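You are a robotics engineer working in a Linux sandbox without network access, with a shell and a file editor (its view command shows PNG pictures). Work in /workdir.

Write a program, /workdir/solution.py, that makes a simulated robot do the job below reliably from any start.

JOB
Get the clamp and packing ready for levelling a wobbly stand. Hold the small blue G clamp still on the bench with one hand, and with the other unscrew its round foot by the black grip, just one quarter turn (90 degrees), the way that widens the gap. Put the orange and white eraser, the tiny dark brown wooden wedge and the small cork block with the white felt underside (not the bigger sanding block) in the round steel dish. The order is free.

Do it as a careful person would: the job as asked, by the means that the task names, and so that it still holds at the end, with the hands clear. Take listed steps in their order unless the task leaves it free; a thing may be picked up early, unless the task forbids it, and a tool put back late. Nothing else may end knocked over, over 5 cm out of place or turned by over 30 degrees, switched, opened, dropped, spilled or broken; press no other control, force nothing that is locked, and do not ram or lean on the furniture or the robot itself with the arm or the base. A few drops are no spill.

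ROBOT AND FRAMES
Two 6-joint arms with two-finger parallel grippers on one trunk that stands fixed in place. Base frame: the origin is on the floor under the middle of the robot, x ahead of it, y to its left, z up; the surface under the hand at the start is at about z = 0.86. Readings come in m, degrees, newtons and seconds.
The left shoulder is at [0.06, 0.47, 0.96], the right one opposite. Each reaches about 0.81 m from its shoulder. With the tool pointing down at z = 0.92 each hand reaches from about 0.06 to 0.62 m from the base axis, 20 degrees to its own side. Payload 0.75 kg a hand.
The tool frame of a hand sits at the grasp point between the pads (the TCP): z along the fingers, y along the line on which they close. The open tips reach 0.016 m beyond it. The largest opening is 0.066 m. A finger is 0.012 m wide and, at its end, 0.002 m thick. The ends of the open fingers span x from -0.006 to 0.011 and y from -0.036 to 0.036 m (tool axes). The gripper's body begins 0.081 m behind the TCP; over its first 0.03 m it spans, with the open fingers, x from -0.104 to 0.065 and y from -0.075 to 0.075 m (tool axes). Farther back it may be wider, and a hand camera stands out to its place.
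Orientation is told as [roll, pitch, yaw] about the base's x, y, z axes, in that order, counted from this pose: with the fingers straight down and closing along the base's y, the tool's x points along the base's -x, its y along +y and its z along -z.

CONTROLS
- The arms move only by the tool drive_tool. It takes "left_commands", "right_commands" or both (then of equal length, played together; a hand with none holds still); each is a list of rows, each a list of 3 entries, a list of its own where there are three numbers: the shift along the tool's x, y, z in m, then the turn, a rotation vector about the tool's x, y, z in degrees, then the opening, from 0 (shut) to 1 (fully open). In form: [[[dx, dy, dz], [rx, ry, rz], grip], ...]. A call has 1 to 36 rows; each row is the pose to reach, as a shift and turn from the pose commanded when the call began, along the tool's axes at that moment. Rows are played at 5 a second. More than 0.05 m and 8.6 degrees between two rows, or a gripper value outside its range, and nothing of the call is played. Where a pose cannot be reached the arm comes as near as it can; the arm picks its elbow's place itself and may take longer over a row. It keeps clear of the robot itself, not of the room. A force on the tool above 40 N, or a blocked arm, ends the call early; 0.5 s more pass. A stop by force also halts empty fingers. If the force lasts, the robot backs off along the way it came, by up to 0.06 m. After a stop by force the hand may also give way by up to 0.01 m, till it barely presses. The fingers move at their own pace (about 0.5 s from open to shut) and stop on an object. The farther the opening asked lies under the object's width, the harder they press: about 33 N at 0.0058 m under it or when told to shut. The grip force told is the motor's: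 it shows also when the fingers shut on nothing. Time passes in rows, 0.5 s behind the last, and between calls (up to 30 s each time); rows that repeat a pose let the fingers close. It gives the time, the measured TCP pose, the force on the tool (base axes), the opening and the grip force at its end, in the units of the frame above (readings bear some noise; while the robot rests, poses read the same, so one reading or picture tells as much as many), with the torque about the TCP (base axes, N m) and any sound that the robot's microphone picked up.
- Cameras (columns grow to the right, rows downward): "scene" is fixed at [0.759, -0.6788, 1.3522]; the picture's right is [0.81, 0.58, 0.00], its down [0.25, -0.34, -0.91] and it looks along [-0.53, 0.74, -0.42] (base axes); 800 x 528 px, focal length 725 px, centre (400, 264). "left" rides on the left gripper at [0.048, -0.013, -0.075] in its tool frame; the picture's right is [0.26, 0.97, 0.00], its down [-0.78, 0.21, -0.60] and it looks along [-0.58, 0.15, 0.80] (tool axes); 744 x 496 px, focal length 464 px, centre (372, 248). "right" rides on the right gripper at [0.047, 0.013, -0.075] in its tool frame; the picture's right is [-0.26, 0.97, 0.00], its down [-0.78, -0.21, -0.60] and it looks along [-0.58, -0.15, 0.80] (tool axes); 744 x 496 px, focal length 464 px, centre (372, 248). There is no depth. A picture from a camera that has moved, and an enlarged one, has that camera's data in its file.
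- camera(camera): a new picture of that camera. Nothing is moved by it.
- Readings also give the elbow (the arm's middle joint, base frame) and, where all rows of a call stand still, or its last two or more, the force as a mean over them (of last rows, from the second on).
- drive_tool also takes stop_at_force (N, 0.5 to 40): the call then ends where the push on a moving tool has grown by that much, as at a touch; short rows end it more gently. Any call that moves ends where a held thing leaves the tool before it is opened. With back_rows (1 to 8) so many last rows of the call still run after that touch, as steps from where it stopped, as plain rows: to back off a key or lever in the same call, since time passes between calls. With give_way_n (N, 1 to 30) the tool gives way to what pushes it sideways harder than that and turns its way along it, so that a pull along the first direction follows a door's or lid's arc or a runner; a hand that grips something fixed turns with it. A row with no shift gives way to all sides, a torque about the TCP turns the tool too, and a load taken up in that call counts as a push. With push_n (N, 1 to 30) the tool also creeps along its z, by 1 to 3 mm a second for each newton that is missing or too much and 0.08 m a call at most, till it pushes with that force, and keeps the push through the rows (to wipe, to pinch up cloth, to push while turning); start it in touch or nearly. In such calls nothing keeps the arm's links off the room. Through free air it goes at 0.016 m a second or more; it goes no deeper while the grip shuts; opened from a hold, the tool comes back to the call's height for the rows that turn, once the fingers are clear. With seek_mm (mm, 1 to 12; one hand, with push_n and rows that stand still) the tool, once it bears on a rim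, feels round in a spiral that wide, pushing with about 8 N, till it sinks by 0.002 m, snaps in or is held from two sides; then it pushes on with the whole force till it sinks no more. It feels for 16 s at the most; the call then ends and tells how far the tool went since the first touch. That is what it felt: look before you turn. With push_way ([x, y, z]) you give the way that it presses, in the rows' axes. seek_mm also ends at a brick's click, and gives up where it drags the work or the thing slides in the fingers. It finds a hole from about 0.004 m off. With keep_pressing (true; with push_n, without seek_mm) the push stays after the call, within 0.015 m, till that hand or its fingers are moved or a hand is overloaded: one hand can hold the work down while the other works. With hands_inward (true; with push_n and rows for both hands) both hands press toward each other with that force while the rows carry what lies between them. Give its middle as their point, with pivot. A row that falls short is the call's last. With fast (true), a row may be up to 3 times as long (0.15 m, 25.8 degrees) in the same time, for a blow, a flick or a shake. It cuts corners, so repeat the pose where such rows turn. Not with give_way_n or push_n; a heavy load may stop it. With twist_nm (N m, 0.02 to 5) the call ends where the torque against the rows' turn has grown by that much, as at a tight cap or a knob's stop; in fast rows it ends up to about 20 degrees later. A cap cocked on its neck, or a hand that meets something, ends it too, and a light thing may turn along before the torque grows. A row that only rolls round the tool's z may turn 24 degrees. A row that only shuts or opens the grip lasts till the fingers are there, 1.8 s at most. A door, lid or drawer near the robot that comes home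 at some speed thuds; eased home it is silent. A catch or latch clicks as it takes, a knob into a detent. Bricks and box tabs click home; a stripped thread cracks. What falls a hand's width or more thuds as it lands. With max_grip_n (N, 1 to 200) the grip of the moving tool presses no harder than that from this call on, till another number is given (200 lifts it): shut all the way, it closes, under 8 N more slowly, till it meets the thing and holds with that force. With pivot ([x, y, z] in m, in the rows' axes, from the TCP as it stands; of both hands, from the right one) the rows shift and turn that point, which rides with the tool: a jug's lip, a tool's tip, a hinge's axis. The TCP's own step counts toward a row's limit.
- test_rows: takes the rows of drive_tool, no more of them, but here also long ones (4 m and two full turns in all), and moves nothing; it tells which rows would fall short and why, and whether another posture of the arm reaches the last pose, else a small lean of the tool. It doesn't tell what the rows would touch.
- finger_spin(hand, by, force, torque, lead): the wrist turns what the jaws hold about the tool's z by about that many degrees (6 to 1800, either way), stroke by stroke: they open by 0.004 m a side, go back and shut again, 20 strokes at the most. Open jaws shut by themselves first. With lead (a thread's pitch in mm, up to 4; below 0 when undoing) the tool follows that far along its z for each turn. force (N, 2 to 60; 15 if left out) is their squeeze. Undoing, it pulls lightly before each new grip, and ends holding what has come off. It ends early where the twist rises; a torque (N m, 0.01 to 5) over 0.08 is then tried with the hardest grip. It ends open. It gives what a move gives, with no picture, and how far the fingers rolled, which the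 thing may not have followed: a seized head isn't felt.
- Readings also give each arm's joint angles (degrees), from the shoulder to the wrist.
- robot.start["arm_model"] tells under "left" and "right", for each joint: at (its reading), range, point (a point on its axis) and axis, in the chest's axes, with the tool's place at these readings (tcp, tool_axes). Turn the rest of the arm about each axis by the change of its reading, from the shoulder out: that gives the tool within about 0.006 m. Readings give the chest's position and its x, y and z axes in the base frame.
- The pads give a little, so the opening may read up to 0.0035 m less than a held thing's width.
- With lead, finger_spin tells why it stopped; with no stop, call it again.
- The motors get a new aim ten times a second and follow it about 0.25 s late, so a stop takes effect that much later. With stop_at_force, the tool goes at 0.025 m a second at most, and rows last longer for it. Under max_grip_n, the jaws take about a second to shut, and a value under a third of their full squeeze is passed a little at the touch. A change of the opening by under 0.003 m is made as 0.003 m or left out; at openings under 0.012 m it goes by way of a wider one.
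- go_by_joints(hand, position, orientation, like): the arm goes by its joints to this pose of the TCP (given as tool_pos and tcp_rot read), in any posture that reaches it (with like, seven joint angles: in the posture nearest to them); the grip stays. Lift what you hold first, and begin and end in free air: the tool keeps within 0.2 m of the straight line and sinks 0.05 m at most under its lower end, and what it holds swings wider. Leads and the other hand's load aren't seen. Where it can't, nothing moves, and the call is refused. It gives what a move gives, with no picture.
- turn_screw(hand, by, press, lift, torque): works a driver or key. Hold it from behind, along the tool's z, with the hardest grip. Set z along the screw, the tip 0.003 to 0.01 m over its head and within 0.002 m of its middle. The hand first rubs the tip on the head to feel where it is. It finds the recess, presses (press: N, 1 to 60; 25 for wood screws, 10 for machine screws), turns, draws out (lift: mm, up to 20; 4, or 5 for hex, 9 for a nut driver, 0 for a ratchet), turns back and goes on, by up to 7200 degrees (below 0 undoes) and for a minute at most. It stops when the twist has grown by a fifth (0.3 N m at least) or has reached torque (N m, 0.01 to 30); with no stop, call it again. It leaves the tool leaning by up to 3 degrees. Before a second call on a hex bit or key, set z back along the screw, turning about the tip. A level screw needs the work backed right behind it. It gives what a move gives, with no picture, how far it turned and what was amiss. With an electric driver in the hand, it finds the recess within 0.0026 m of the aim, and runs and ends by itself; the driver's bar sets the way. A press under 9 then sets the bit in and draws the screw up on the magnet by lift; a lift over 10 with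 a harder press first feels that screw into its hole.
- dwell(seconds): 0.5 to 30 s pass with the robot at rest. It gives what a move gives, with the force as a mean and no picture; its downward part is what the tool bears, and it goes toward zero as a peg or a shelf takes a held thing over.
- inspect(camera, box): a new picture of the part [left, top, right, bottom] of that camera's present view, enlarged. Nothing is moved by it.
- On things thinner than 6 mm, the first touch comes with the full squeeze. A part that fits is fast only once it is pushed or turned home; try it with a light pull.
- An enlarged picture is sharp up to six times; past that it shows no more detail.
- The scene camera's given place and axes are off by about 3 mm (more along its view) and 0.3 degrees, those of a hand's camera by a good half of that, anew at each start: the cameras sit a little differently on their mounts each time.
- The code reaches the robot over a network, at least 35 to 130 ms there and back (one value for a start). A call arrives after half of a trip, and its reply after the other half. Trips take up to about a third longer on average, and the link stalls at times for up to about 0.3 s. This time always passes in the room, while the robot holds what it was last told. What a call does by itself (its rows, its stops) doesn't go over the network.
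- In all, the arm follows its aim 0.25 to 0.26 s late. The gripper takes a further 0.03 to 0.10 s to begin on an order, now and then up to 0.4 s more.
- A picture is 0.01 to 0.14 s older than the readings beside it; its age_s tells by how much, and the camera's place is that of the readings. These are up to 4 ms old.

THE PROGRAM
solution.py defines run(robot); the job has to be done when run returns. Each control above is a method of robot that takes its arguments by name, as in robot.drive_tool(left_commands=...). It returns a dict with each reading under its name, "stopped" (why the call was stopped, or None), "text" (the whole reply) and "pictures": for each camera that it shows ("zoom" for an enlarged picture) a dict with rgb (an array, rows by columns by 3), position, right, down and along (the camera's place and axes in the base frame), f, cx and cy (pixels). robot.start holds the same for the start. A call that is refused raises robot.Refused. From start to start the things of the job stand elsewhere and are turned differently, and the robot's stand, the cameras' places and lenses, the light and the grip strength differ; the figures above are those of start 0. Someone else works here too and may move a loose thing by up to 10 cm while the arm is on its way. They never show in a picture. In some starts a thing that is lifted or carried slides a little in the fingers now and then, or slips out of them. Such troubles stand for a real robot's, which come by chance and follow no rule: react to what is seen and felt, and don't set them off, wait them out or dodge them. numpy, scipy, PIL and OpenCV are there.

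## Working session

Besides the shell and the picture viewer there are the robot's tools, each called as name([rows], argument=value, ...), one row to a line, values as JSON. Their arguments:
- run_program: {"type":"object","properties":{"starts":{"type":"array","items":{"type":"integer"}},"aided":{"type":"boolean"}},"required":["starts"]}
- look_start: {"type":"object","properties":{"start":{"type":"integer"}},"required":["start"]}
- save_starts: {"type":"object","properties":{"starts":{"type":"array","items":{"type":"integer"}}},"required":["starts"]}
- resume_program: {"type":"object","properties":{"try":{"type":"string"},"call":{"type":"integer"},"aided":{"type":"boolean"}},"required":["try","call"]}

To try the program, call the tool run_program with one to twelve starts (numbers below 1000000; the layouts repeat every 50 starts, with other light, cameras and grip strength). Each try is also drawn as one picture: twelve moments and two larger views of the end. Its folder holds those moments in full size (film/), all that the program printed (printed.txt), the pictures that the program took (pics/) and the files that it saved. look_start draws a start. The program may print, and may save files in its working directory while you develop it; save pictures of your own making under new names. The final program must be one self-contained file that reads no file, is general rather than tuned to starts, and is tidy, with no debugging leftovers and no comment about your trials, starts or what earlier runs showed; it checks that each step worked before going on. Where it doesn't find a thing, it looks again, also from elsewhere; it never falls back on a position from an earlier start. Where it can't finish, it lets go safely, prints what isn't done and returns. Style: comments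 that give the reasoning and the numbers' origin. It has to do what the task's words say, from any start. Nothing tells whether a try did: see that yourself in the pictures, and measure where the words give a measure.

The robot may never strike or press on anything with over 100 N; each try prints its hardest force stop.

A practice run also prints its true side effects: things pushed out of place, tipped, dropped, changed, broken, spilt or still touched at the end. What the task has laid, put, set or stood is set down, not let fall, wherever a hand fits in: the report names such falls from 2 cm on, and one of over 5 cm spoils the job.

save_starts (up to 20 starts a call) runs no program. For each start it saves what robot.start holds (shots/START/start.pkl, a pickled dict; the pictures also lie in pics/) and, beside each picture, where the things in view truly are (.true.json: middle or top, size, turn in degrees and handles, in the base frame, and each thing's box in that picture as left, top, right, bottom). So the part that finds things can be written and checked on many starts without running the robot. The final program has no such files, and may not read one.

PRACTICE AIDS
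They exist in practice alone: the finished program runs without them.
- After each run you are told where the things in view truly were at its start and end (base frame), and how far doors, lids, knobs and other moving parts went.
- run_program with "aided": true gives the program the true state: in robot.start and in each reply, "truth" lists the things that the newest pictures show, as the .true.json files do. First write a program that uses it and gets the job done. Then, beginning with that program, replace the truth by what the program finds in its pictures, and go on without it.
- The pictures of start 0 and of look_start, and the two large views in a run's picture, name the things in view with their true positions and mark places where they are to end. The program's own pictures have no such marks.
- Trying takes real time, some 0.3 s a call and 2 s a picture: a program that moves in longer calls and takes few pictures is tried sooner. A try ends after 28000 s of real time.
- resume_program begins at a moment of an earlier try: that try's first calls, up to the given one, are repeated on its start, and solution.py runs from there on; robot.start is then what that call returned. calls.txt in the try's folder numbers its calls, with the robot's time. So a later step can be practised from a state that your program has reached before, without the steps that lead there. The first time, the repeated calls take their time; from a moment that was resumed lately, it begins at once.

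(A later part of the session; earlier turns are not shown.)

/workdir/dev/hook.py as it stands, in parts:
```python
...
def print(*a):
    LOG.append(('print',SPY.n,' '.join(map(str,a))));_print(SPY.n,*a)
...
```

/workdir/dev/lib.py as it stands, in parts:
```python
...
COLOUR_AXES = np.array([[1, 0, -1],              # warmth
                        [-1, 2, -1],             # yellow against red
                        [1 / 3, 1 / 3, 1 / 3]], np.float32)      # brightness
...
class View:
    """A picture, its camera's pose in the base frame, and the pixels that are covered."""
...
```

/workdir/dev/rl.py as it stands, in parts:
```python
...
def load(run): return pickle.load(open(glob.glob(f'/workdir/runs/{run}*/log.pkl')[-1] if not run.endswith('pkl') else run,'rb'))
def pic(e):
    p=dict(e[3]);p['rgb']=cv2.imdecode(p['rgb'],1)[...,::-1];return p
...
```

```bash
cd /workdir; cat src/60_job.py; cat dev/build.py dev/hook.py dev/rl.py; cat dev/colours.json
```

```text
# -------------------------------------------------------------------------- job
SURE = 0.6                               # merit of a close sighting that can be acted on
CARRY_HEIGHT = BENCH + DISH_HEIGHT + 0.016      # of a carried thing's underside
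QUARTER_TURN, STROKE = 90.0, 22.5        # the hand can't roll far so near the bench


def corrected(view, sighting):
    """Put a hand's view where a sighting says that it truly is."""
    tool = view.pivot @ sighting.error
    view.camera, view.pivot = tool @ inv(view.pivot) @ view.camera, tool


def locate(view, thing, level=BENCH):
    """A sure sighting near the camera: where the thing was or, failing that, elsewhere."""
    sighting = sight(view, thing.shape.parts, thing.pose)
    if merit(sighting) < 0.85:
        found = search(view, thing.shape, level,
                       lambda spot: norm(spot - view.camera[:3, 3]) < 0.4)
        if found and merit(found[0]) > merit(sighting) + 0.05:
            sighting = found[0]
    return sighting if merit(sighting) > SURE else None


class Job:
    def __init__(self, robot):
        self.robot = robot
        self.arms = self.left, self.right = Arm(robot, "left"), Arm(robot, "right")
        self.clamp, self.dish = Thing(CLAMP), Thing(DISH)
        # The low things go in first: the fingers that bring the block can then pass over them.
        self.packing = [Thing(ERASER), Thing(WEDGE), Thing(BLOCK)]
        self.things = [self.clamp, self.dish] + self.packing
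        self.first_angle, self.angle = None, 0.0         # of the grip about the screw
        self.turned = False

    def other(self, arm):
        return self.right if arm is self.left else self.left

    def obstacles(self, *but):
        return [thing for thing in self.things
                if thing.pose is not None and not thing.packed and thing not in but]

    # ---- looking
    def scene_view(self, covers=()):
        picture = self.robot.camera(camera="scene")["pictures"]["scene"]
        return View(picture, covers=[arm.covers() for arm in self.arms] + list(covers))

    def hand_view(self, arm, covers=()):
        return arm.view([self.other(arm).covers(), *covers])

    def hover(self, arm, point, distance=0.24):
        """Bring the hand's camera over a point, which then shows above the fingertips."""
        self.other(arm).park()
        arm.rise()
        arm.error = np.eye(4)
        leans = np.arange(0, 46, 5.0)
        axes = hand_axes(arm.heading(point), 0, leans)
        ahead = arm.mount[:3, 3] + distance * np.array([-0.4, 0.0, 0.92])
        tools = shifted(axes, point - axes[:, :3, :3] @ ahead)
        tools[:, 2, 3] = np.maximum(tools[:, 2, 3], TRAVEL_HEIGHT)
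        slack = arm.chain.slack(tools)
        if slack.max() < 0:
            return False
        arm.opening = OPEN
        arm.swing(tools[np.argmax(slack >= min(8, slack.max()))])
        return True

    def look_over(self, arm, thing):
        """Look at a thing from above, and note its neighbours in the same picture. Returns the
        view, or None if the thing isn't there."""
        for _ in range(3):
            aimed = thing.middle
            if not self.hover(arm, aimed):
                return None
            view = self.hand_view(arm)
            sighting = locate(view, thing)
            if sighting is None:
                return None
            thing.pose = sighting.pose
            if norm(thing.middle - aimed) < 0.04:
                break
        arm.error = sighting.error
        corrected(view, sighting)
        for neighbour in self.obstacles(thing):
            if norm(neighbour.middle - thing.middle) < 0.2:
                seen = sight(view, neighbour.shape.parts, neighbour.pose, view.spread / 4)
                if merit(seen) > SURE:
                    neighbour.pose = seen.pose
        return view

    def glimpses(self, shape):
        """Poses worth a close look: from the scene camera, then from above the whole bench."""
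        yield from (s.pose for s in search(self.scene_view(), shape) if merit(s) > 0.3)
        for x, y in itertools.product((0.55, 0.33), (0.0, 0.28, -0.28)):
            arm = self.left if y >= 0 else self.right
            if self.hover(arm, np.array([x, y, BENCH]), 0.36):
                found = search(self.hand_view(arm), shape)
                yield from (s.pose for s in found if merit(s) > 0.5)

    def find(self, thing, arm=None):
        """Get a close view of a thing, where it was last seen or wherever it is now. Without
        an arm given, the nearer one looks. Returns that arm and the view."""
        known, tried = [] if thing.pose is None else [thing.pose], []
        for where in itertools.chain(known, self.glimpses(thing.shape)):
            if sum(apart(where, there)[0] < 0.03 for there in tried) < 2:
                tried.append(where)
                thing.pose = where
                looker = arm or min(self.arms, key=lambda a: a.distance(thing.middle))
                view = self.look_over(looker, thing)
                if view is not None:
                    return looker, view
        thing.pose = None
        raise Trouble(f"the {thing.name} is nowhere to be seen")

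    def align(self, arm, thing, view):
        """Correct the hand's error by a thing in its view. False if the thing has moved."""
        sighting = locate(view, thing)
        if sighting is None:
            raise Trouble(f"the {thing.name} is out of sight")
        arm.error = arm.error @ sighting.error
        corrected(view, sighting)
        shift, angle = apart(sighting.pose, thing.pose)
        if thing is self.dish:           # it is round: its heading tells nothing
            sighting, angle = sighting._replace(pose=pose(sighting.pose[:3, 3], thing.pose[:3, :3])), 0
        if shift > 0.02 or angle > 10:
            thing.pose = sighting.pose
            return False
        # The rest is put down to the hand, so that the thing keeps its place among the others.
        change = thing.pose @ inv(sighting.pose)
        arm.error = inv(arm.reading) @ change @ arm.tool
        view.camera, view.pivot = change @ view.camera, change @ view.pivot
        return True

    def approach(self, arm, thing, tool, opening):
        """Come in to a grasp, looking again on the way."""
        for back, move, gap in zip(STATIONS, (arm.swing, arm.straight), (OPEN, opening)):
            move(tool @ pose(back * BACK))
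            if not self.align(arm, thing, self.hand_view(arm)):
                raise Trouble(f"the {thing.name} has moved")
            if back == STATIONS[0]:
                arm.grip(opening)
        arm.settle(tool @ pose(STATIONS[1] * BACK), 0.003)
        arm.straight(tool, 0.008)
        arm.settle(tool)

    def withdraw(self, arm, opening):
        """Let go, and leave by the way of the approach."""
        arm.grip(opening)
        arm.straight(arm.tool @ pose(STATIONS[0] * BACK))

    # ---- packing
    def check_dish(self, arm=None):
        """Look into the dish and note what lies in it."""
        arm, view = self.find(self.dish, arm)
        mouth = np.zeros(view.covered.shape, np.uint8)
        cv2.fillConvexPoly(mouth, view.hull(DISH.parts[0], inv(view.camera) @ self.dish.pose)
                           .astype(np.int32), 1)
        for thing in self.packing:
            share = view.share(thing.shape.material) > 0.5
            patch = cv2.morphologyEx(mouth * share, cv2.MORPH_OPEN, np.ones((5, 5)))
            found = search(view, thing.shape, FLOOR,
                           lambda spot: norm((spot - self.dish.middle)[:2]) < DISH_RIM)
            scale = view.f / norm(self.dish.middle - view.camera[:3, 3])
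            area = patch.sum() / (2 * thing.shape.radius * scale) ** 2
            thing.packed = bool(found) and merit(found[0]) > 0.45
            self.note("in dish", thing.name, area=area, merit=merit(found[0]) if found else 0)
            if thing.packed:
                thing.pose = found[0].pose
        return arm

    def note(self, *a, **k):
        pass

    def pick(self, arm, thing):
        """Take a thing up. Returns its pose in the hand and its width between the fingers."""
        grasp = plan_pick(arm, thing, needed_lean(arm, self.dish.middle), self.obstacles(thing))
        if grasp.tool is None:
            raise Trouble(f"the {thing.name} is out of reach")
        self.approach(arm, thing, grasp.tool, grasp.opening)
        arm.grip(0)
        if not grasp.width - 0.006 < arm.gap < grasp.width + 0.004:
            self.withdraw(arm, grasp.opening)
            raise Trouble(f"the fingers didn't shut squarely on the {thing.name}")
        held = inv(arm.tool) @ thing.pose
        arm.straight(arm.raised(arm.tool, arm.tool[2, 3] + CARRY_HEIGHT - BENCH))
        return held, grasp.width

    def in_hand(self, arm, thing, held, view):
        """The pose of a thing in the hand, which may have slid. It is then covered in the view."""
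        if arm.gap < 0.006:
            raise Trouble(f"the {thing.name} has slipped out")
        sighting = sight(view, thing.shape.parts, arm.tool @ held,
                         (0.006, 0.004, 0.006, 0.15, 0.3, 0.3))
        self.note("in hand", thing.name, merit=merit(sighting), visible=sighting.visible)
        if merit(sighting) > 0.45:
            held = inv(arm.tool @ sighting.error) @ sighting.pose
        view.cover(thing.shape.parts, arm.tool @ held)
        return held

    def plan_place(self, arm, thing, held, width):
        """The hand's pose for setting a thing down, with room left for those still to come."""
        fixed = [self.clamp] if self.clamp.pose is not None else []
        turns = [places_in_dish(arm, thing.shape, held, width + 0.007, self.dish, fixed)]
        if not len(turns[0].costs):
            raise Trouble(f"the dish is out of the {arm.name} arm's reach")
        for later in self.packing:
            if later is not thing and not later.packed and later.pose is not None:
                hand = min(self.arms, key=lambda a: a.distance(later.middle))
                grasp = plan_pick(hand, later, needed_lean(hand, self.dish.middle), [])
                if grasp.tool is not None:
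                    places = places_in_dish(hand, later.shape, inv(grasp.tool) @ later.pose,
                                            grasp.width + 0.007, self.dish, fixed)
                    turns += [places] if len(places.costs) else []
        (best, *_), cost = plan_packing(turns, [t for t in self.packing if t.packed])
        self.note("place", thing.name, cost=cost, lying=turns[0].lying[best], dish=self.dish.pose)
        return turns[0].tools[best]

    def pack(self, thing):
        arm, _ = self.find(thing)
        self.check_dish(arm)
        error_at_dish = arm.error
        self.find(thing, arm)
        held, width = self.pick(arm, thing)
        held = self.in_hand(arm, thing, held, self.hand_view(arm))
        arm.error = error_at_dish
        for _ in range(3):
            tool = self.plan_place(arm, thing, held, width)
            above = arm.raised(tool, tool[2, 3] + CARRY_HEIGHT - FLOOR)
            arm.swing(above, 0.02)
            view = self.hand_view(arm)
            held = self.in_hand(arm, thing, held, view)
            if self.align(arm, self.dish, view):
                break
        arm.settle(above, 0.003)
        arm.straight(shifted(tool, -0.002 * UP), 0.008, learn=False)
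        arm.grip(width + 0.007)
        arm.straight(above)
        thing.pose = tool @ held
        self.check_dish(arm)

    # ---- the screw
    def hold_clamp(self):
        arm, clamp = self.left, self.clamp
        self.find(clamp, arm)
        others = self.obstacles(clamp)
        strokes = [plan_stroke(self.right, clamp, angle, STROKE, others) for angle in (0, STROKE)]
        grasp = plan_hold(arm, clamp, others + [Thing(HAND, at) for s in strokes for at in s.sweep])
        if grasp.tool is None or not all(np.isfinite(s.cost) for s in strokes):
            raise Trouble("the clamp is out of reach")
        self.approach(arm, clamp, grasp.tool, grasp.opening)
        arm.grip(0)
        if abs(arm.gap - grasp.width) > 0.005:
            self.withdraw(arm, grasp.opening)
            raise Trouble("the fingers didn't shut squarely on the clamp")
        arm.follow([shifted(arm.tool, -0.002 * UP)], learn=False)     # bear lightly on it
        return grasp, strokes[0]

    def read_grip(self, expected):
        view = self.hand_view(self.right)
        self.align(self.right, self.clamp, view)
        angle = grip_angle(view, self.clamp.pose, expected)
        self.note("grip", expected=expected, angle=angle)
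        self.angle = expected if angle is None else angle

    def unscrew(self):
        arm, clamp = self.right, self.clamp
        hold, stroke = self.hold_clamp()
        others = self.obstacles(clamp) + [Thing(HAND, self.left.tool)]
        station = on_grip(clamp, stroke.roll, stroke.lean) @ pose(STATIONS[0] * BACK)
        arm.swing(arm.raised(station, TRAVEL_HEIGHT + 0.03))
        arm.straight(station)
        self.read_grip(self.angle)
        if self.first_angle is None:
            self.first_angle = self.angle
        for _ in range(10):
            left = self.first_angle + QUARTER_TURN - self.angle
            if abs(left) < 3:
                self.turned = True
                break
            by = left / np.ceil(abs(left) / (STROKE + 3))
            stroke = plan_stroke(arm, clamp, self.angle, by, others)
            self.note("stroke", by=by, roll=stroke.roll, lean=stroke.lean, cost=stroke.cost)
            self.approach(arm, clamp, stroke.sweep[0], GRIP_WIDTH + 0.011)
            arm.grip(0)
            arm.follow(on_grip(clamp, stroke.roll + np.linspace(0, by, 9)[1:], stroke.lean), False)
            self.withdraw(arm, GRIP_WIDTH + 0.009)
            arm.grip(OPEN)
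            self.read_grip(self.angle + by)
        arm.park()
        self.withdraw(self.left, hold.opening)

    def run(self):
        view = View(self.robot.start["pictures"]["scene"], covers=[a.covers() for a in self.arms])
        for thing in self.things:
            found = search(view, thing.shape)
            thing.pose = found[0].pose if found and merit(found[0]) > 0.3 else None
        for _ in range(8):
            todo = [thing for thing in self.packing if not thing.packed]
            try:
                if todo:
                    self.pack(todo[0])
                elif not self.turned:
                    self.unscrew()
            except Trouble as trouble:
                print(trouble)
        for arm in self.arms:
            arm.park()


def run(robot):
    Job(robot).run()
import glob,sys,json,os
def colours():
    C=json.load(open('/workdir/dev/colours.json'))
    s='''# Each material is a few clusters, measured on pictures of it in many lights. A row: weight;
# mean and spread of the three numbers; slopes of yellowness and brightness against warmth.
COLOURS = {
'''
    for k,rows in C.items():
        head=f'    "{k}": ['
        s+=head+(',\n'+' '*len(head)).join('('+', '.join('%g'%v for v in r)+')' for r in rows)+'],\n'
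    return s+'}\nANY_COLOUR = 3.0                         # likelihood of all other materials together'
def text(files):
    return ''.join(open(f).read() for f in files).replace('#COLOURS',colours())
if __name__=='__main__':
    fs=sorted(glob.glob('/workdir/src/*.py'))
    open('/workdir/dev/lib.py','w').write(text(fs))
    if len(sys.argv)>1:
        open('/workdir/solution.py','w').write(text(fs+[a for a in sys.argv[1:] if a!='final']))

# ---- development hooks
import pickle,time,traceback,os
LOG=[];TRUTH={}
class Spy:
    def __init__(s,robot): s.r=robot;s.start=robot.start;s.Refused=robot.Refused;s.n=0;s.t=0
    def __getattr__(s,name):
        def call(**k):
            s.n+=1
            try: r=getattr(s.r,name)(**k)
            except s.Refused as e: LOG.append(('refused',s.n,name,str(e)));raise
            s.t=r.get('time',s.t)
            for t in r.get('truth') or []: TRUTH[t['name']]=t
            if name=='camera':
                p=dict(r['pictures'][k['camera']]);p['rgb']=cv2.imencode('.jpg',p['rgb'][...,::-1],[1,97,cv2.IMWRITE_JPEG_SAMPLING_FACTOR,cv2.IMWRITE_JPEG_SAMPLING_FACTOR_444])[1]
                LOG.append(('pic',s.n,k['camera'],p,r.get('truth'),[f.name for f in traceback.extract_stack()[-6:-1]]))
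            else: LOG.append(('call',s.n,name,k,{a:b for a,b in r.items() if a not in('pictures','truth') and (a!='text' or r['stopped'])}))
            return r
        return call
def _wrap(owner,name,what):
    f=getattr(owner,name) if owner else globals()[name]
    def g(*a,**k):
        r=f(*a,**k);LOG.append((name,SPY.n,what(r,*a,**k)));return r
    setattr(owner,name,g) if owner else globals().__setitem__(name,g)
_sight=sight
def _sg(r,view,parts,guess,leeway=None):
    return dict(mat=parts[0].material,guess=guess,s=tuple(r),camera=view.camera,pivot=view.pivot,by=traceback.extract_stack()[-3].name)
_wrap(None,'sight',_sg)
_wrap(Arm,'follow',lambda r,a,tools,learn=True:dict(arm=a.name,target=np.asarray(tools)[-1],tool=a.tool,reading=a.reading,error=a.error,learned=a.learned.copy(),way=a.way,n=len(tools),by=[f.name for f in traceback.extract_stack()[-5:-2]]))
_wrap(None,'plan_pick',lambda r,a,t,l,o:dict(thing=t.name,pose=t.pose,g=tuple(r),real=bool(o)))
_wrap(None,'plan_hold',lambda r,a,t,o:dict(thing=t.name,pose=t.pose,g=tuple(r),real=True))
_wrap(None,'grip_angle',lambda r,v,c,e:dict(angle=r,expected=e,truth=TRUTH.get('small G clamp screw',{}).get('now'),clamp=c,camera=v.camera))
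Job.note=lambda s,*a,**k:LOG.append(('note',SPY.n,a,k))
_print=print
def print(*a):
    LOG.append(('print',SPY.n,' '.join(map(str,a))));_print(SPY.n,*a)
_run=run
def run(robot):
    global SPY
    SPY=Spy(robot);st=dict(robot.start);LOG.clear();TRUTH.clear();LOG.append(('start',0,st));t0=time.time()
    for t in st.get('truth') or []: TRUTH[t['name']]=t
    try: _run(SPY)
    except Exception: print('CRASH',traceback.format_exc()[-900:])
    finally: pickle.dump(LOG,open('log.pkl','wb'));_print('calls',SPY.n,'sim %.0f real %.0f'%(SPY.t,time.time()-t0))
from data import *
def load(run): return pickle.load(open(glob.glob(f'/workdir/runs/{run}*/log.pkl')[-1] if not run.endswith('pkl') else run,'rb'))
def pic(e):
    p=dict(e[3]);p['rgb']=cv2.imdecode(p['rgb'],1)[...,::-1];return p
MAT={s.material:s for s in SH.values()}
def pics(L,a=0,b=1e9,only=None,scale=0.6,cols=4,out='/workdir/v/a.jpg'):
    ims=[];labs=[]
    for e in L:
        if e[0]=='pic' and a<=e[1]<=b and (only is None or only(e)):
            p=pic(e);im=bgr(p);v=View.__new__(View);v.f=p['f'];v.centre=np.array([p['cx'],p['cy']])-.5;best={}
            for s in L:
                if s[0]=='sight' and s[1]==e[1]:
                    S=Sighting(*s[2]['s']);k=(s[2]['mat'],s[2]['by']=='in_hand')
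                    if k not in best or merit(S)>merit(best[k][0]): best[k]=(S,s[2])
            lab=f'{e[1]} {e[2][0]} '
            for k,(S,d) in best.items():
                if merit(S)>0.25:
                    draw(im,v,MAT[k[0]].parts,inv(d['camera'])@d['pivot']@inv(S.error)@inv(d['pivot'])@S.pose,(0,255,0) if merit(S)>0.6 else (0,0,255));lab+='%s%.2f '%(k[0][:2],merit(S))
            ims.append(im);labs.append(lab)
    mont(ims,out,cols,scale,labs)
def story(L,a=0,b=1e9,moves=True):
    for e in L:
        if not a<=e[1]<=b: continue
        if e[0]=='follow' and moves:
            d=e[2];print(e[1],d['arm'][0],'/'.join(d['by'][-2:]),d['n'],'to',(d['target'][:3,3]*1000).round(0),'err',((d['tool']-d['target'])[:3,3]*1000).round(1),'%.1f'%apart(d['tool'],d['target'])[1])
        if e[0]=='call':
            r=e[4];h='left' if 'left_commands' in e[3] or e[3].get('hand')=='left' else 'right';rows=e[3].get(h+'_commands')
            if r['stopped']: print(e[1],'STOP',r['text'][:700])
            if rows and len(rows)==3 and norm(rows[-1][0])<1e-6: print(e[1],h[0],'grip %.1f -> %.1f'%(rows[0][2]*66,r[h+'_finger_gap']*1000),'F',r[h+'_grasp_force'],r[h+'_wrist_force'])
        if e[0]=='note': print(e[1],*e[2],{k:(round(float(v),2) if np.ndim(v)==0 and v is not None else v if v is None else (v[:3,3]*1000).round().tolist()) for k,v in e[3].items()})
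        if e[0] in('print','refused'): print(e[1],*e[2:])
        if e[0]=='grip_angle': print(e[1],'angle',e[2]['angle'],'truth',e[2]['truth'])
if __name__=='__main__':
    L=load(sys.argv[1]);a,b=map(int,sys.argv[2:4]) if len(sys.argv)>2 else (0,1e9)
    story(L,a,b);pics(L,a,b)
{"wood": [[0.12, 0.14, 0.02, -0.23, 0.074, 0.024, 0.15, 0.06, -0.7], [2.79, 0.0, 0.0, -0.01, 0.041, 0.02, 0.11, -0.14, -2.2], [0.12, -0.1, 0.1, 0.2, 0.044, 0.024, 0.09, 0.35, -0.1]], "blue": [[0.48, -0.84, -0.31, -0.97, 0.184, 0.041, 0.17, 0.1, -0.1], [0.52, -0.86, -0.23, -0.27, 0.159, 0.032, 0.17, 0.12, 0.6]], "black": [[1.0, -0.19, -0.06, -1.09, 0.164, 0.029, 0.26, 0.08, -1.0]], "orange": [[1.0, 0.74, 0.13, -0.35, 0.225, 0.074, 0.2, 0.19, -1.2]], "white": [[1.0, -0.33, -0.03, 0.26, 0.064, 0.021, 0.14, -0.05, -2.6]], "mahogany": [[0.42, 0.42, -0.16, -1.18, 0.119, 0.034, 0.13, 0.08, -1.3], [0.58, 0.09, -0.16, -0.35, 0.062, 0.029, 0.11, 0.03, -1.6]], "cork": [[0.53, 0.43, 0.12, -0.73, 0.124, 0.033, 0.17, 0.18, -1.5], [0.47, 0.17, 0.07, -0.12, 0.053, 0.025, 0.12, 0.21, -1.8]], "steel": [[1.0, -0.27, -0.03, -0.32, 0.077, 0.025, 0.24, 0.13, -3.2]]}
```

View /workdir/start0/pics/000_scene.png

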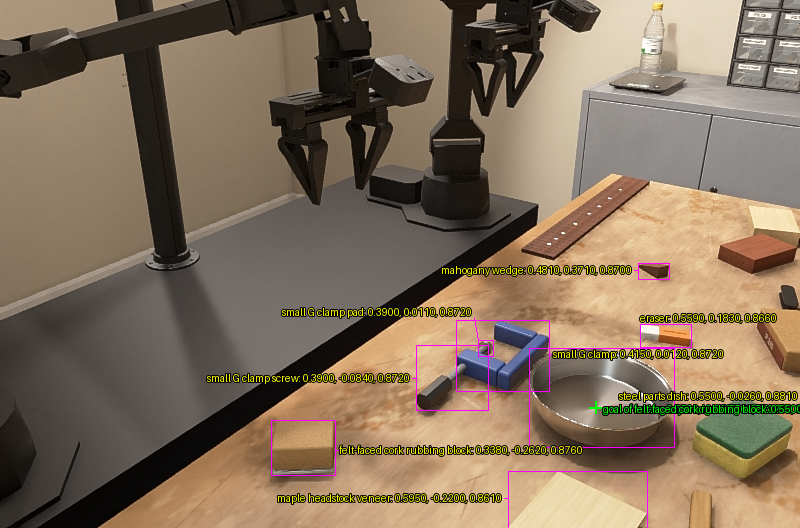

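```bash
cd /workdir; cat dev/data.py dev/t_plan.py dev/mont.py; ls runs; ls runs/006_start0 runs/006_start0/film; python dev/rl.py 006_start0 0 75
```

```text
import sys,glob,pickle,json;sys.path.insert(0,'/workdir/dev')
from lib import *
from mont import mont
np.set_printoptions(suppress=True,linewidth=200,precision=3)
SH={'small G clamp':CLAMP,'steel parts dish':DISH,'eraser':ERASER,'mahogany wedge':WEDGE,'felt-faced cork rubbing block':BLOCK}
def tpose(t): return pose([*t['centre'][:2],BENCH])@turn('z',t['yaw'])
def toolof(r,h): return pose(r[h+'_tool_pos'],Rotation.from_euler('xyz',r[h+'_tcp_rot'],degrees=True).as_matrix()@DOWN)
def shot(s):
    T={}
    for c in ('scene','left','right'):
        for t in json.load(open(f'/workdir/shots/{s}/pics/000_{c}.true.json'))['things']: T[t['name']]=t
    return pickle.load(open(f'/workdir/shots/{s}/start.pkl','rb')),T
def draw(im,v,parts,M,col=(0,255,0)):
    p,n,r,m=outline(v,parts,M,300);q=apply(M,p);u=v.pixels(q)+n*(r*v.f/q[:,2])[:,None]
    for a in u:
        if 0<=a[0]<im.shape[1]-1 and 0<=a[1]<im.shape[0]-1: cv2.circle(im,(int(a[0]*16),int(a[1]*16)),12,col,-1,cv2.LINE_AA,4)
def bgr(p): return np.ascontiguousarray(p['rgb'][...,::-1])
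def sharemap(v):
    col=dict(blue=(255,0,0),black=(120,0,120),orange=(0,140,255),white=(255,255,255),mahogany=(0,0,255),cork=(0,255,0),steel=(120,120,0))
    return np.clip(sum(v.share(k)[...,None]*np.array(c) for k,c in col.items()),0,255).astype(np.uint8)
from data import *
import time
class Rb: pass
def eul(T):
    z=T[:3,2];return 'tilt %2.0f'%np.degrees(np.arccos(-z[2]))
ims=[]
for s in (map(int,sys.argv[1:]) if len(sys.argv)>1 else range(35)):
    st,T=shot(s);r=Rb();r.start=st;L,R=Arm(r,'left'),Arm(r,'right');t0=time.time()
    th={sh:Thing(sh,tpose(T[n])) for n,sh in SH.items()};dish,clamp=th[DISH],th[CLAMP];turns=[];o='%2d '%s
    for sh,A in ((ERASER,L),(WEDGE,L),(BLOCK,R)):
        g=plan_pick(A,th[sh],needed_lean(A,dish.middle),[t for t in th.values() if t.shape is not sh])
        if g.tool is None: o+=' NONE';continue
        held=inv(g.tool)@th[sh].pose;sk=np.degrees(np.arcsin(abs(held[1,0])))
        o+='| %.1f %s sk%2.0f '%(g.cost,eul(g.tool),sk)
        turns.append(places_in_dish(A,sh,held,g.width+0.007,dish,[clamp]))
    idx,c=plan_packing(turns,[])
    o+='|| pack %.1f '%c+' '.join('%.1f'%p.costs[i] for p,i in zip(turns,idx))
    S=[plan_stroke(R,clamp,a,22.5,[dish]) for a in (0,22.5)];sw=[t for k in S for t in k.sweep];hand=HAND
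    g=plan_hold(L,clamp,[dish]+[Thing(hand,t) for t in sw])
    o+=' || turn %s hold %.1f %s %s'%([(round(float(k.cost),1),int(k.roll),int(k.lean)) for k in S],g.cost,eul(g.tool),(apply(inv(clamp.pose)@g.tool,PADS[None])[0,:2]*1000).round())
    print(o,'%.0fs'%(time.time()-t0),flush=True)
    im=np.full((260,260,3),255,np.uint8);P=lambda p:np.int32(130-(p[...,1::-1]-dish.middle[1::-1])*1600)
    for rr in (62,71): cv2.circle(im,(130,130),int(rr*1.6),(150,150,150))
    for p,i,col in zip(turns,idx,((0,140,255),(0,0,160),(0,150,0))):
        cv2.polylines(im,[cv2.convexHull(P(p.outlines[i]))],True,col,2)
        for q in P(p.fingers[i]): cv2.circle(im,tuple(map(int,q)),1,col,-1)
    ims.append(im)
mont(ims,'v/a.png',7,1.0)
import cv2,numpy as np,sys
def mont(files,out,cols=3,scale=0.8,labels=None):
    ims=[]
    for i,f in enumerate(files):
        im=cv2.imread(f) if isinstance(f,str) else f
        im=cv2.resize(im,None,fx=scale,fy=scale,interpolation=cv2.INTER_AREA if scale<1 else cv2.INTER_CUBIC)
        lab=labels[i] if labels else (f if isinstance(f,str) else str(i))
        cv2.putText(im,str(lab)[-40:],(4,16),0,0.5,(0,255,0),1)
        ims.append(im)
    h=max(i.shape[0] for i in ims); w=max(i.shape[1] for i in ims)
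    rows=(len(ims)+cols-1)//cols
    o=np.zeros((rows*h,cols*w,3),np.uint8)
    for k,im in enumerate(ims):
        o[(k//cols)*h:(k//cols)*h+im.shape[0],(k%cols)*w:(k%cols)*w+im.shape[1]]=im
    cv2.imwrite(out,o)
if __name__=='__main__':
    mont(sys.argv[4:],sys.argv[1],int(sys.argv[2]),float(sys.argv[3]))
003_start0
004_start5
005_start0
005_start13
005_start20
005_start3
005_start6
005_start8
006_start0
runs/006_start0:
calls.txt
film
film.png
log.pkl
pics
printed.txt
solution.py

runs/006_start0/film:
00_0s.png
01_27s.png
02_62s.png
03_91s.png
04_113s.png
05_141s.png
06_187s.png
07_236s.png
08_297s.png
09_354s.png
10_449s.png
11_546s.png
2 r park/swing 13 to [ 290. -400. 1080.] err [ 1.6  0.5 -0.4] 0.2
4 l hover/swing 12 to [ 532.  230. 1012.] err [-0.2  0.7 -1.1] 0.2
6 l hover/swing 8 to [ 495.   47. 1023.] err [ 0.6 -1.6  2.7] 0.6
7 in dish eraser {'area': 0.0, 'merit': 0.0}
7 in dish wedge {'area': 0.0, 'merit': 0.0}
7 in dish cork block {'area': 0.0, 'merit': 0.0}
8 l hover/swing 8 to [ 531.  227. 1012.] err [ 0.2  0.6 -2. ] 0.5
10 l approach/swing 13 to [510. 174. 935.] err [ 0.6 -0.5  1.7] 0.4
12 l grip 38.6 -> 39.0 F 0.0 [9.7, -9.2, -3.4]
13 l approach/straight 5 to [540. 183. 902.] err [-0.2  0.3  0.7] 0.4
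15 l approach/straight 4 to [560. 190. 880.] err [-0.  -2.   1.8] 0.5
16 l approach/settle 1 to [560. 190. 880.] err [ 0.3 -1.8  1.8] 0.4
17 l approach/settle 1 to [560. 190. 880.] err [ 0.4 -1.2  1.9] 0.4
18 l grip 0.0 -> 20.8 F 32.9 [-7.8, 4.8, 5.5]
19 l pick/straight 5 to [560. 191. 940.] err [ 1.   2.9 -0.2] 0.7
20 in hand eraser {'merit': 0.61, 'visible': 0.69}
20 place eraser {'cost': 1.46, 'lying': [582.0, -18.0, 868.0], 'dish': [555.0, -27.0, 860.0]}
21 l pack/swing 15 to [573. -15. 942.] err [-0.6 -0.2 -3.2] 0.6
22 in hand eraser {'merit': 0.07, 'visible': 0.79}
22 the dish is out of sight
23 l rise/straight 2 to [569. -11. 960.] err [-1.1  0.5 -2.7] 0.5
24 l hover/swing 11 to [ 531.  227. 1012.] err [ 1.2  3.4 -3.9] 0.9
27 l hover/swing 7 to [ 443.  120. 1083.] err [ 0.1 -1.4  1.4] 0.2
29 l park/swing 14 to [ 290.  400. 1080.] err [-1.1  1.  -0.9] 0.4
30 r hover/swing 19 to [530. -81. 991.] err [-0.4  0.4 -1.3] 0.3
32 r park/swing 19 to [ 290. -400. 1080.] err [ 0.5 -0.1  0.2] 0.4
33 l hover/swing 9 to [ 464.  326. 1117.] err [ 0.4  0.2 -0.3] 0.2
35 l park/swing 8 to [ 290.  400. 1080.] err [ 0.9 -1.3  0.9] 0.4
36 r hover/swing 8 to [ 465. -326. 1115.] err [-0.6 -1.4 -1. ] 0.3
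38 r park/swing 8 to [ 290. -400. 1080.] err [ 0.8 -0.1 -0.8] 0.2
39 l hover/swing 14 to [ 292.   90. 1117.] err [ 0.3 -0.3 -0.1] 0.2
41 l hover/swing 12 to [ 258.  346. 1117.] err [-0.9 -0.2  0. ] 0.1
43 l park/swing 3 to [ 290.  400. 1080.] err [ 0.5  0.  -1. ] 0.3
44 r hover/swing 19 to [526. -73. 991.] err [-0.4  1.5  0.8] 0.3
46 r hover/swing 18 to [ 258. -346. 1115.] err [1.4 1.3 0.5] 0.5
48 r park/swing 3 to [ 290. -400. 1080.] err [-1.4 -0.2  0.3] 0.3
49 l hover/swing 17 to [ 506.   95. 1000.] err [-0.6  0.6  3.3] 0.2
50 the eraser is nowhere to be seen
52 l hover/swing 4 to [ 443.  120. 1083.] err [-1.1  0.2  0.8] 0.2
54 l park/swing 14 to [ 290.  400. 1080.] err [1.2 0.4 0.3] 0.4
55 r hover/swing 19 to [530. -81. 991.] err [-1.1 -1.3  0.8] 0.5
57 r park/swing 19 to [ 290. -400. 1080.] err [1.7 1.3 0.2] 0.3
58 l hover/swing 8 to [ 464.  326. 1117.] err [ 0.8  0.5 -1.2] 0.3
60 l park/swing 9 to [ 290.  400. 1080.] err [0.9 0.4 0.6] 0.2
61 r hover/swing 8 to [ 465. -326. 1115.] err [ 0.1 -0.3 -0.9] 0.2
63 r park/swing 8 to [ 290. -400. 1080.] err [-2.3  0.5  0.1] 0.4
64 l hover/swing 14 to [ 292.   90. 1117.] err [ 0.2 -1.  -0.1] 0.3
66 l hover/swing 12 to [ 258.  346. 1117.] err [-0.6 -1.4 -0.4] 0.2
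68 l park/swing 3 to [ 290.  400. 1080.] err [-0.2 -0.1 -1. ] 0.4
69 r hover/swing 3 to [ 258. -346. 1115.] err [-0.2  0.1 -0.8] 0.3
71 r park/swing 3 to [ 290. -400. 1080.] err [ 0.3 -0.3  0.6] 0.2
72 l hover/swing 17 to [ 506.   95. 1000.] err [0.3 1.3 3.2] 0.3
73 the eraser is nowhere to be seen
75 l hover/swing 4 to [ 443.  120. 1083.] err [0.4 0.4 1.8] 0.4
```

```bash
cd /workdir; cat > dev/t_wood.py <<'E'
from rl import *
L=load('006_start0')
for e in L:
    if e[0]=='pic' and e[2]=='left' and (e[1]<50 or 'pack' in e[5][-3:] or 'approach' in e[5]):
        p=pic(e);v=View(p);sm=cv2.GaussianBlur(p['rgb'].astype(np.float32),(0,0),0.8);c=np.log(sm+8)@COLOUR_AXES.T
        w=(c-v.colours)[0,0];near=(np.abs(v.colours)<[0.07,0.035,0.35]).all(-1).mean()
        print(e[1],e[5][-3:],w,'%.2f'%near,'mean',p['rgb'].mean().round())
E
python dev/t_wood.py; for s in 8 13 20; do echo; grep -i -m5 -E "moved|someone|disturb" runs/005_start$s/*.txt | head -3; done; ls runs/005_start8; cat runs/005_start8/printed.txt | head -20
```

```text
5 ['look_over', 'hand_view', 'view'] [0.546 0.068 4.994] 0.42 mean 108.0
7 ['look_over', 'hand_view', 'view'] [0.524 0.067 5.092] 0.19 mean 103.0
9 ['look_over', 'hand_view', 'view'] [0.545 0.068 5.006] 0.42 mean 110.0
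11 ['approach', 'hand_view', 'view'] [0.537 0.068 5.068] 0.33 mean 110.0
14 ['approach', 'hand_view', 'view'] [0.557 0.068 4.965] 0.27 mean 93.0
20 ['pack', 'hand_view', 'view'] [0.544 0.069 5.038] 0.26 mean 88.0
22 ['pack', 'hand_view', 'view'] [0.337 0.04  3.945] 0.10 mean 71.0
25 ['look_over', 'hand_view', 'view'] [0.542 0.068 5.056] 0.45 mean 116.0
28 ['glimpses', 'hand_view', 'view'] [0.531 0.068 5.039] 0.24 mean 102.0
34 ['glimpses', 'hand_view', 'view'] [0.539 0.067 5.019] 0.37 mean 105.0
40 ['glimpses', 'hand_view', 'view'] [0.514 0.068 5.047] 0.27 mean 100.0
42 ['glimpses', 'hand_view', 'view'] [0.533 0.067 5.057] 0.35 mean 103.0
94 ['approach', 'hand_view', 'view'] [0.54  0.065 5.018] 0.31 mean 101.0
97 ['approach', 'hand_view', 'view'] [0.538 0.061 5.029] 0.27 mean 89.0
104 ['pack', 'hand_view', 'view'] [0.54  0.063 5.033] 0.25 mean 79.0
106 ['pack', 'hand_view', 'view'] [0.469 0.061 4.449] 0.02 mean 73.0
252 ['approach', 'hand_view', 'view'] [0.553 0.066 5.013] 0.12 mean 105.0
255 ['approach', 'hand_view', 'view'] [0.337 0.067 4.583] 0.10 mean 70.0
260 ['pack', 'hand_view', 'view'] [0.323 0.079 4.741] 0.14 mean 69.0
262 ['pack', 'hand_view', 'view'] [0.525 0.071 5.109] 0.10 mean 79.0



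calls.txt
film
film.png
log.pkl
pics
printed.txt
solution.py
left travel err [-0.6  0.3 -1.5] 0.4 dq [ 0.03 -0.12  0.19 -0.01  0.09 -0.07] q [-16.  99.  96.  -0.  94.  -1.]
right travel err [-1.1 -1.2 -7.7] 1.2 dq [ 0.04 -0.67  0.57 -0.26 -0.16  0.21] q [ 27.  74.  88.  25.  78. -94.]
right straight err [-1.2 -1.5 -6.7] 1.1 dq [-0.06 -0.74  0.32 -0.08  0.02  0.08] q [ 33.  70.  94.  27.  67. -94.]
right straight err [ 0.4 -0.2 -5.1] 0.6 dq [ 0.06 -0.6   0.14 -0.2  -0.37  0.19] q [ 33.  70.  94.  27.  66. -94.]
right straight err [ 0.5  0.4 -3.2] 0.5 dq [-0.02 -0.62 -0.19  0.05  0.1   0.05] q [ 33.  70.  93.  27.  67. -94.]
right straight err [ 1.2 -0.5 -4. ] 1.0 dq [ 0.08 -0.73 -0.29 -0.52  0.22  0.45] q [ 27.  74.  87.  25.  79. -94.]
right travel err [ 1.1 -1.2 -4.4] 0.7 dq [-0.06 -0.57 -0.01 -0.38  0.03 -0.19] q [ 28.  74.  86.  18.  70. -67.]
right straight err [-1.9 -1.6 -7.9] 1.2 dq [-0.06 -0.73  0.47  0.06 -0.01  0.04] q [ 33.  68.  90.  20.  59. -66.]
right straight err [ 0.8  0.3 -4.3] 0.5 dq [ 0.   -0.68 -0.14 -0.05 -0.09  0.06] q [ 33.  68.  89.  19.  59. -66.]
right straight err [-1.8 -1.7 -7.1] 1.0 dq [-0.04 -0.59  0.49 -0.05 -0.07  0.06] q [ 33.  68.  90.  19.  59. -66.]
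right straight err [-0.7 -0.8 -4. ] 0.7 dq [ 0.11 -0.32  0.24 -0.39  0.01  0.17] q [ 28.  75.  86.  18.  70. -67.]
right travel err [-0.3 -0.5 -6.6] 1.1 dq [-0.02 -0.65  0.06 -0.01  0.39  0.03] q [38. 62. 62. -0. 71.  0.]
right straight err [ 1.7 -0.2 -6.6] 0.9 dq [-0.06 -1.02 -0.57 -0.22  0.45  0.08] q [38. 53. 60. -0. 64.  0.]
right straight err [ -0.8  -0.7 -12.5] 1.3 dq [-0.07 -0.98  0.56  0.2  -0.23 -0.03] q [38. 53. 61.  0. 63. -0.]
right straight err [ 0.8 -1.1 -9. ] 1.1 dq [-0.07 -0.96 -0.04 -0.21  0.19  0.06] q [38. 53. 61. -0. 63.  0.]
right straight err [ -1.7  -1.2 -12.1] 1.7 dq [-0.01 -0.76  0.82  0.06  0.12  0.11] q [38. 62. 63.  0. 70.  0.]
right travel err [-2.6 -0.1 -2.3] 0.5 dq [0.06 0.17 0.59 0.11 0.08 0.16] q [16. 99. 96.  0. 94.  1.]
left travel err [ 1.8 -1.  -3.7] 0.4 dq [ 0.12 -0.7  -0.17 -0.08 -0.25  0.23] q [-42.  76.  89.  20.  78. -93.]
left straight err [-1.6  1.4 -5.7] 1.0 dq [ 0.01 -0.67  0.29  0.01  0.1  -0.04] q [-36.  72.  97.  22.  66. -92.]
left straight err [ 1.8 -0.  -2.2] 0.4 dq [ 0.09 -0.62 -0.34  0.14  0.04 -0.17] q [-36.  72.  96.  22.  66. -93.]
```

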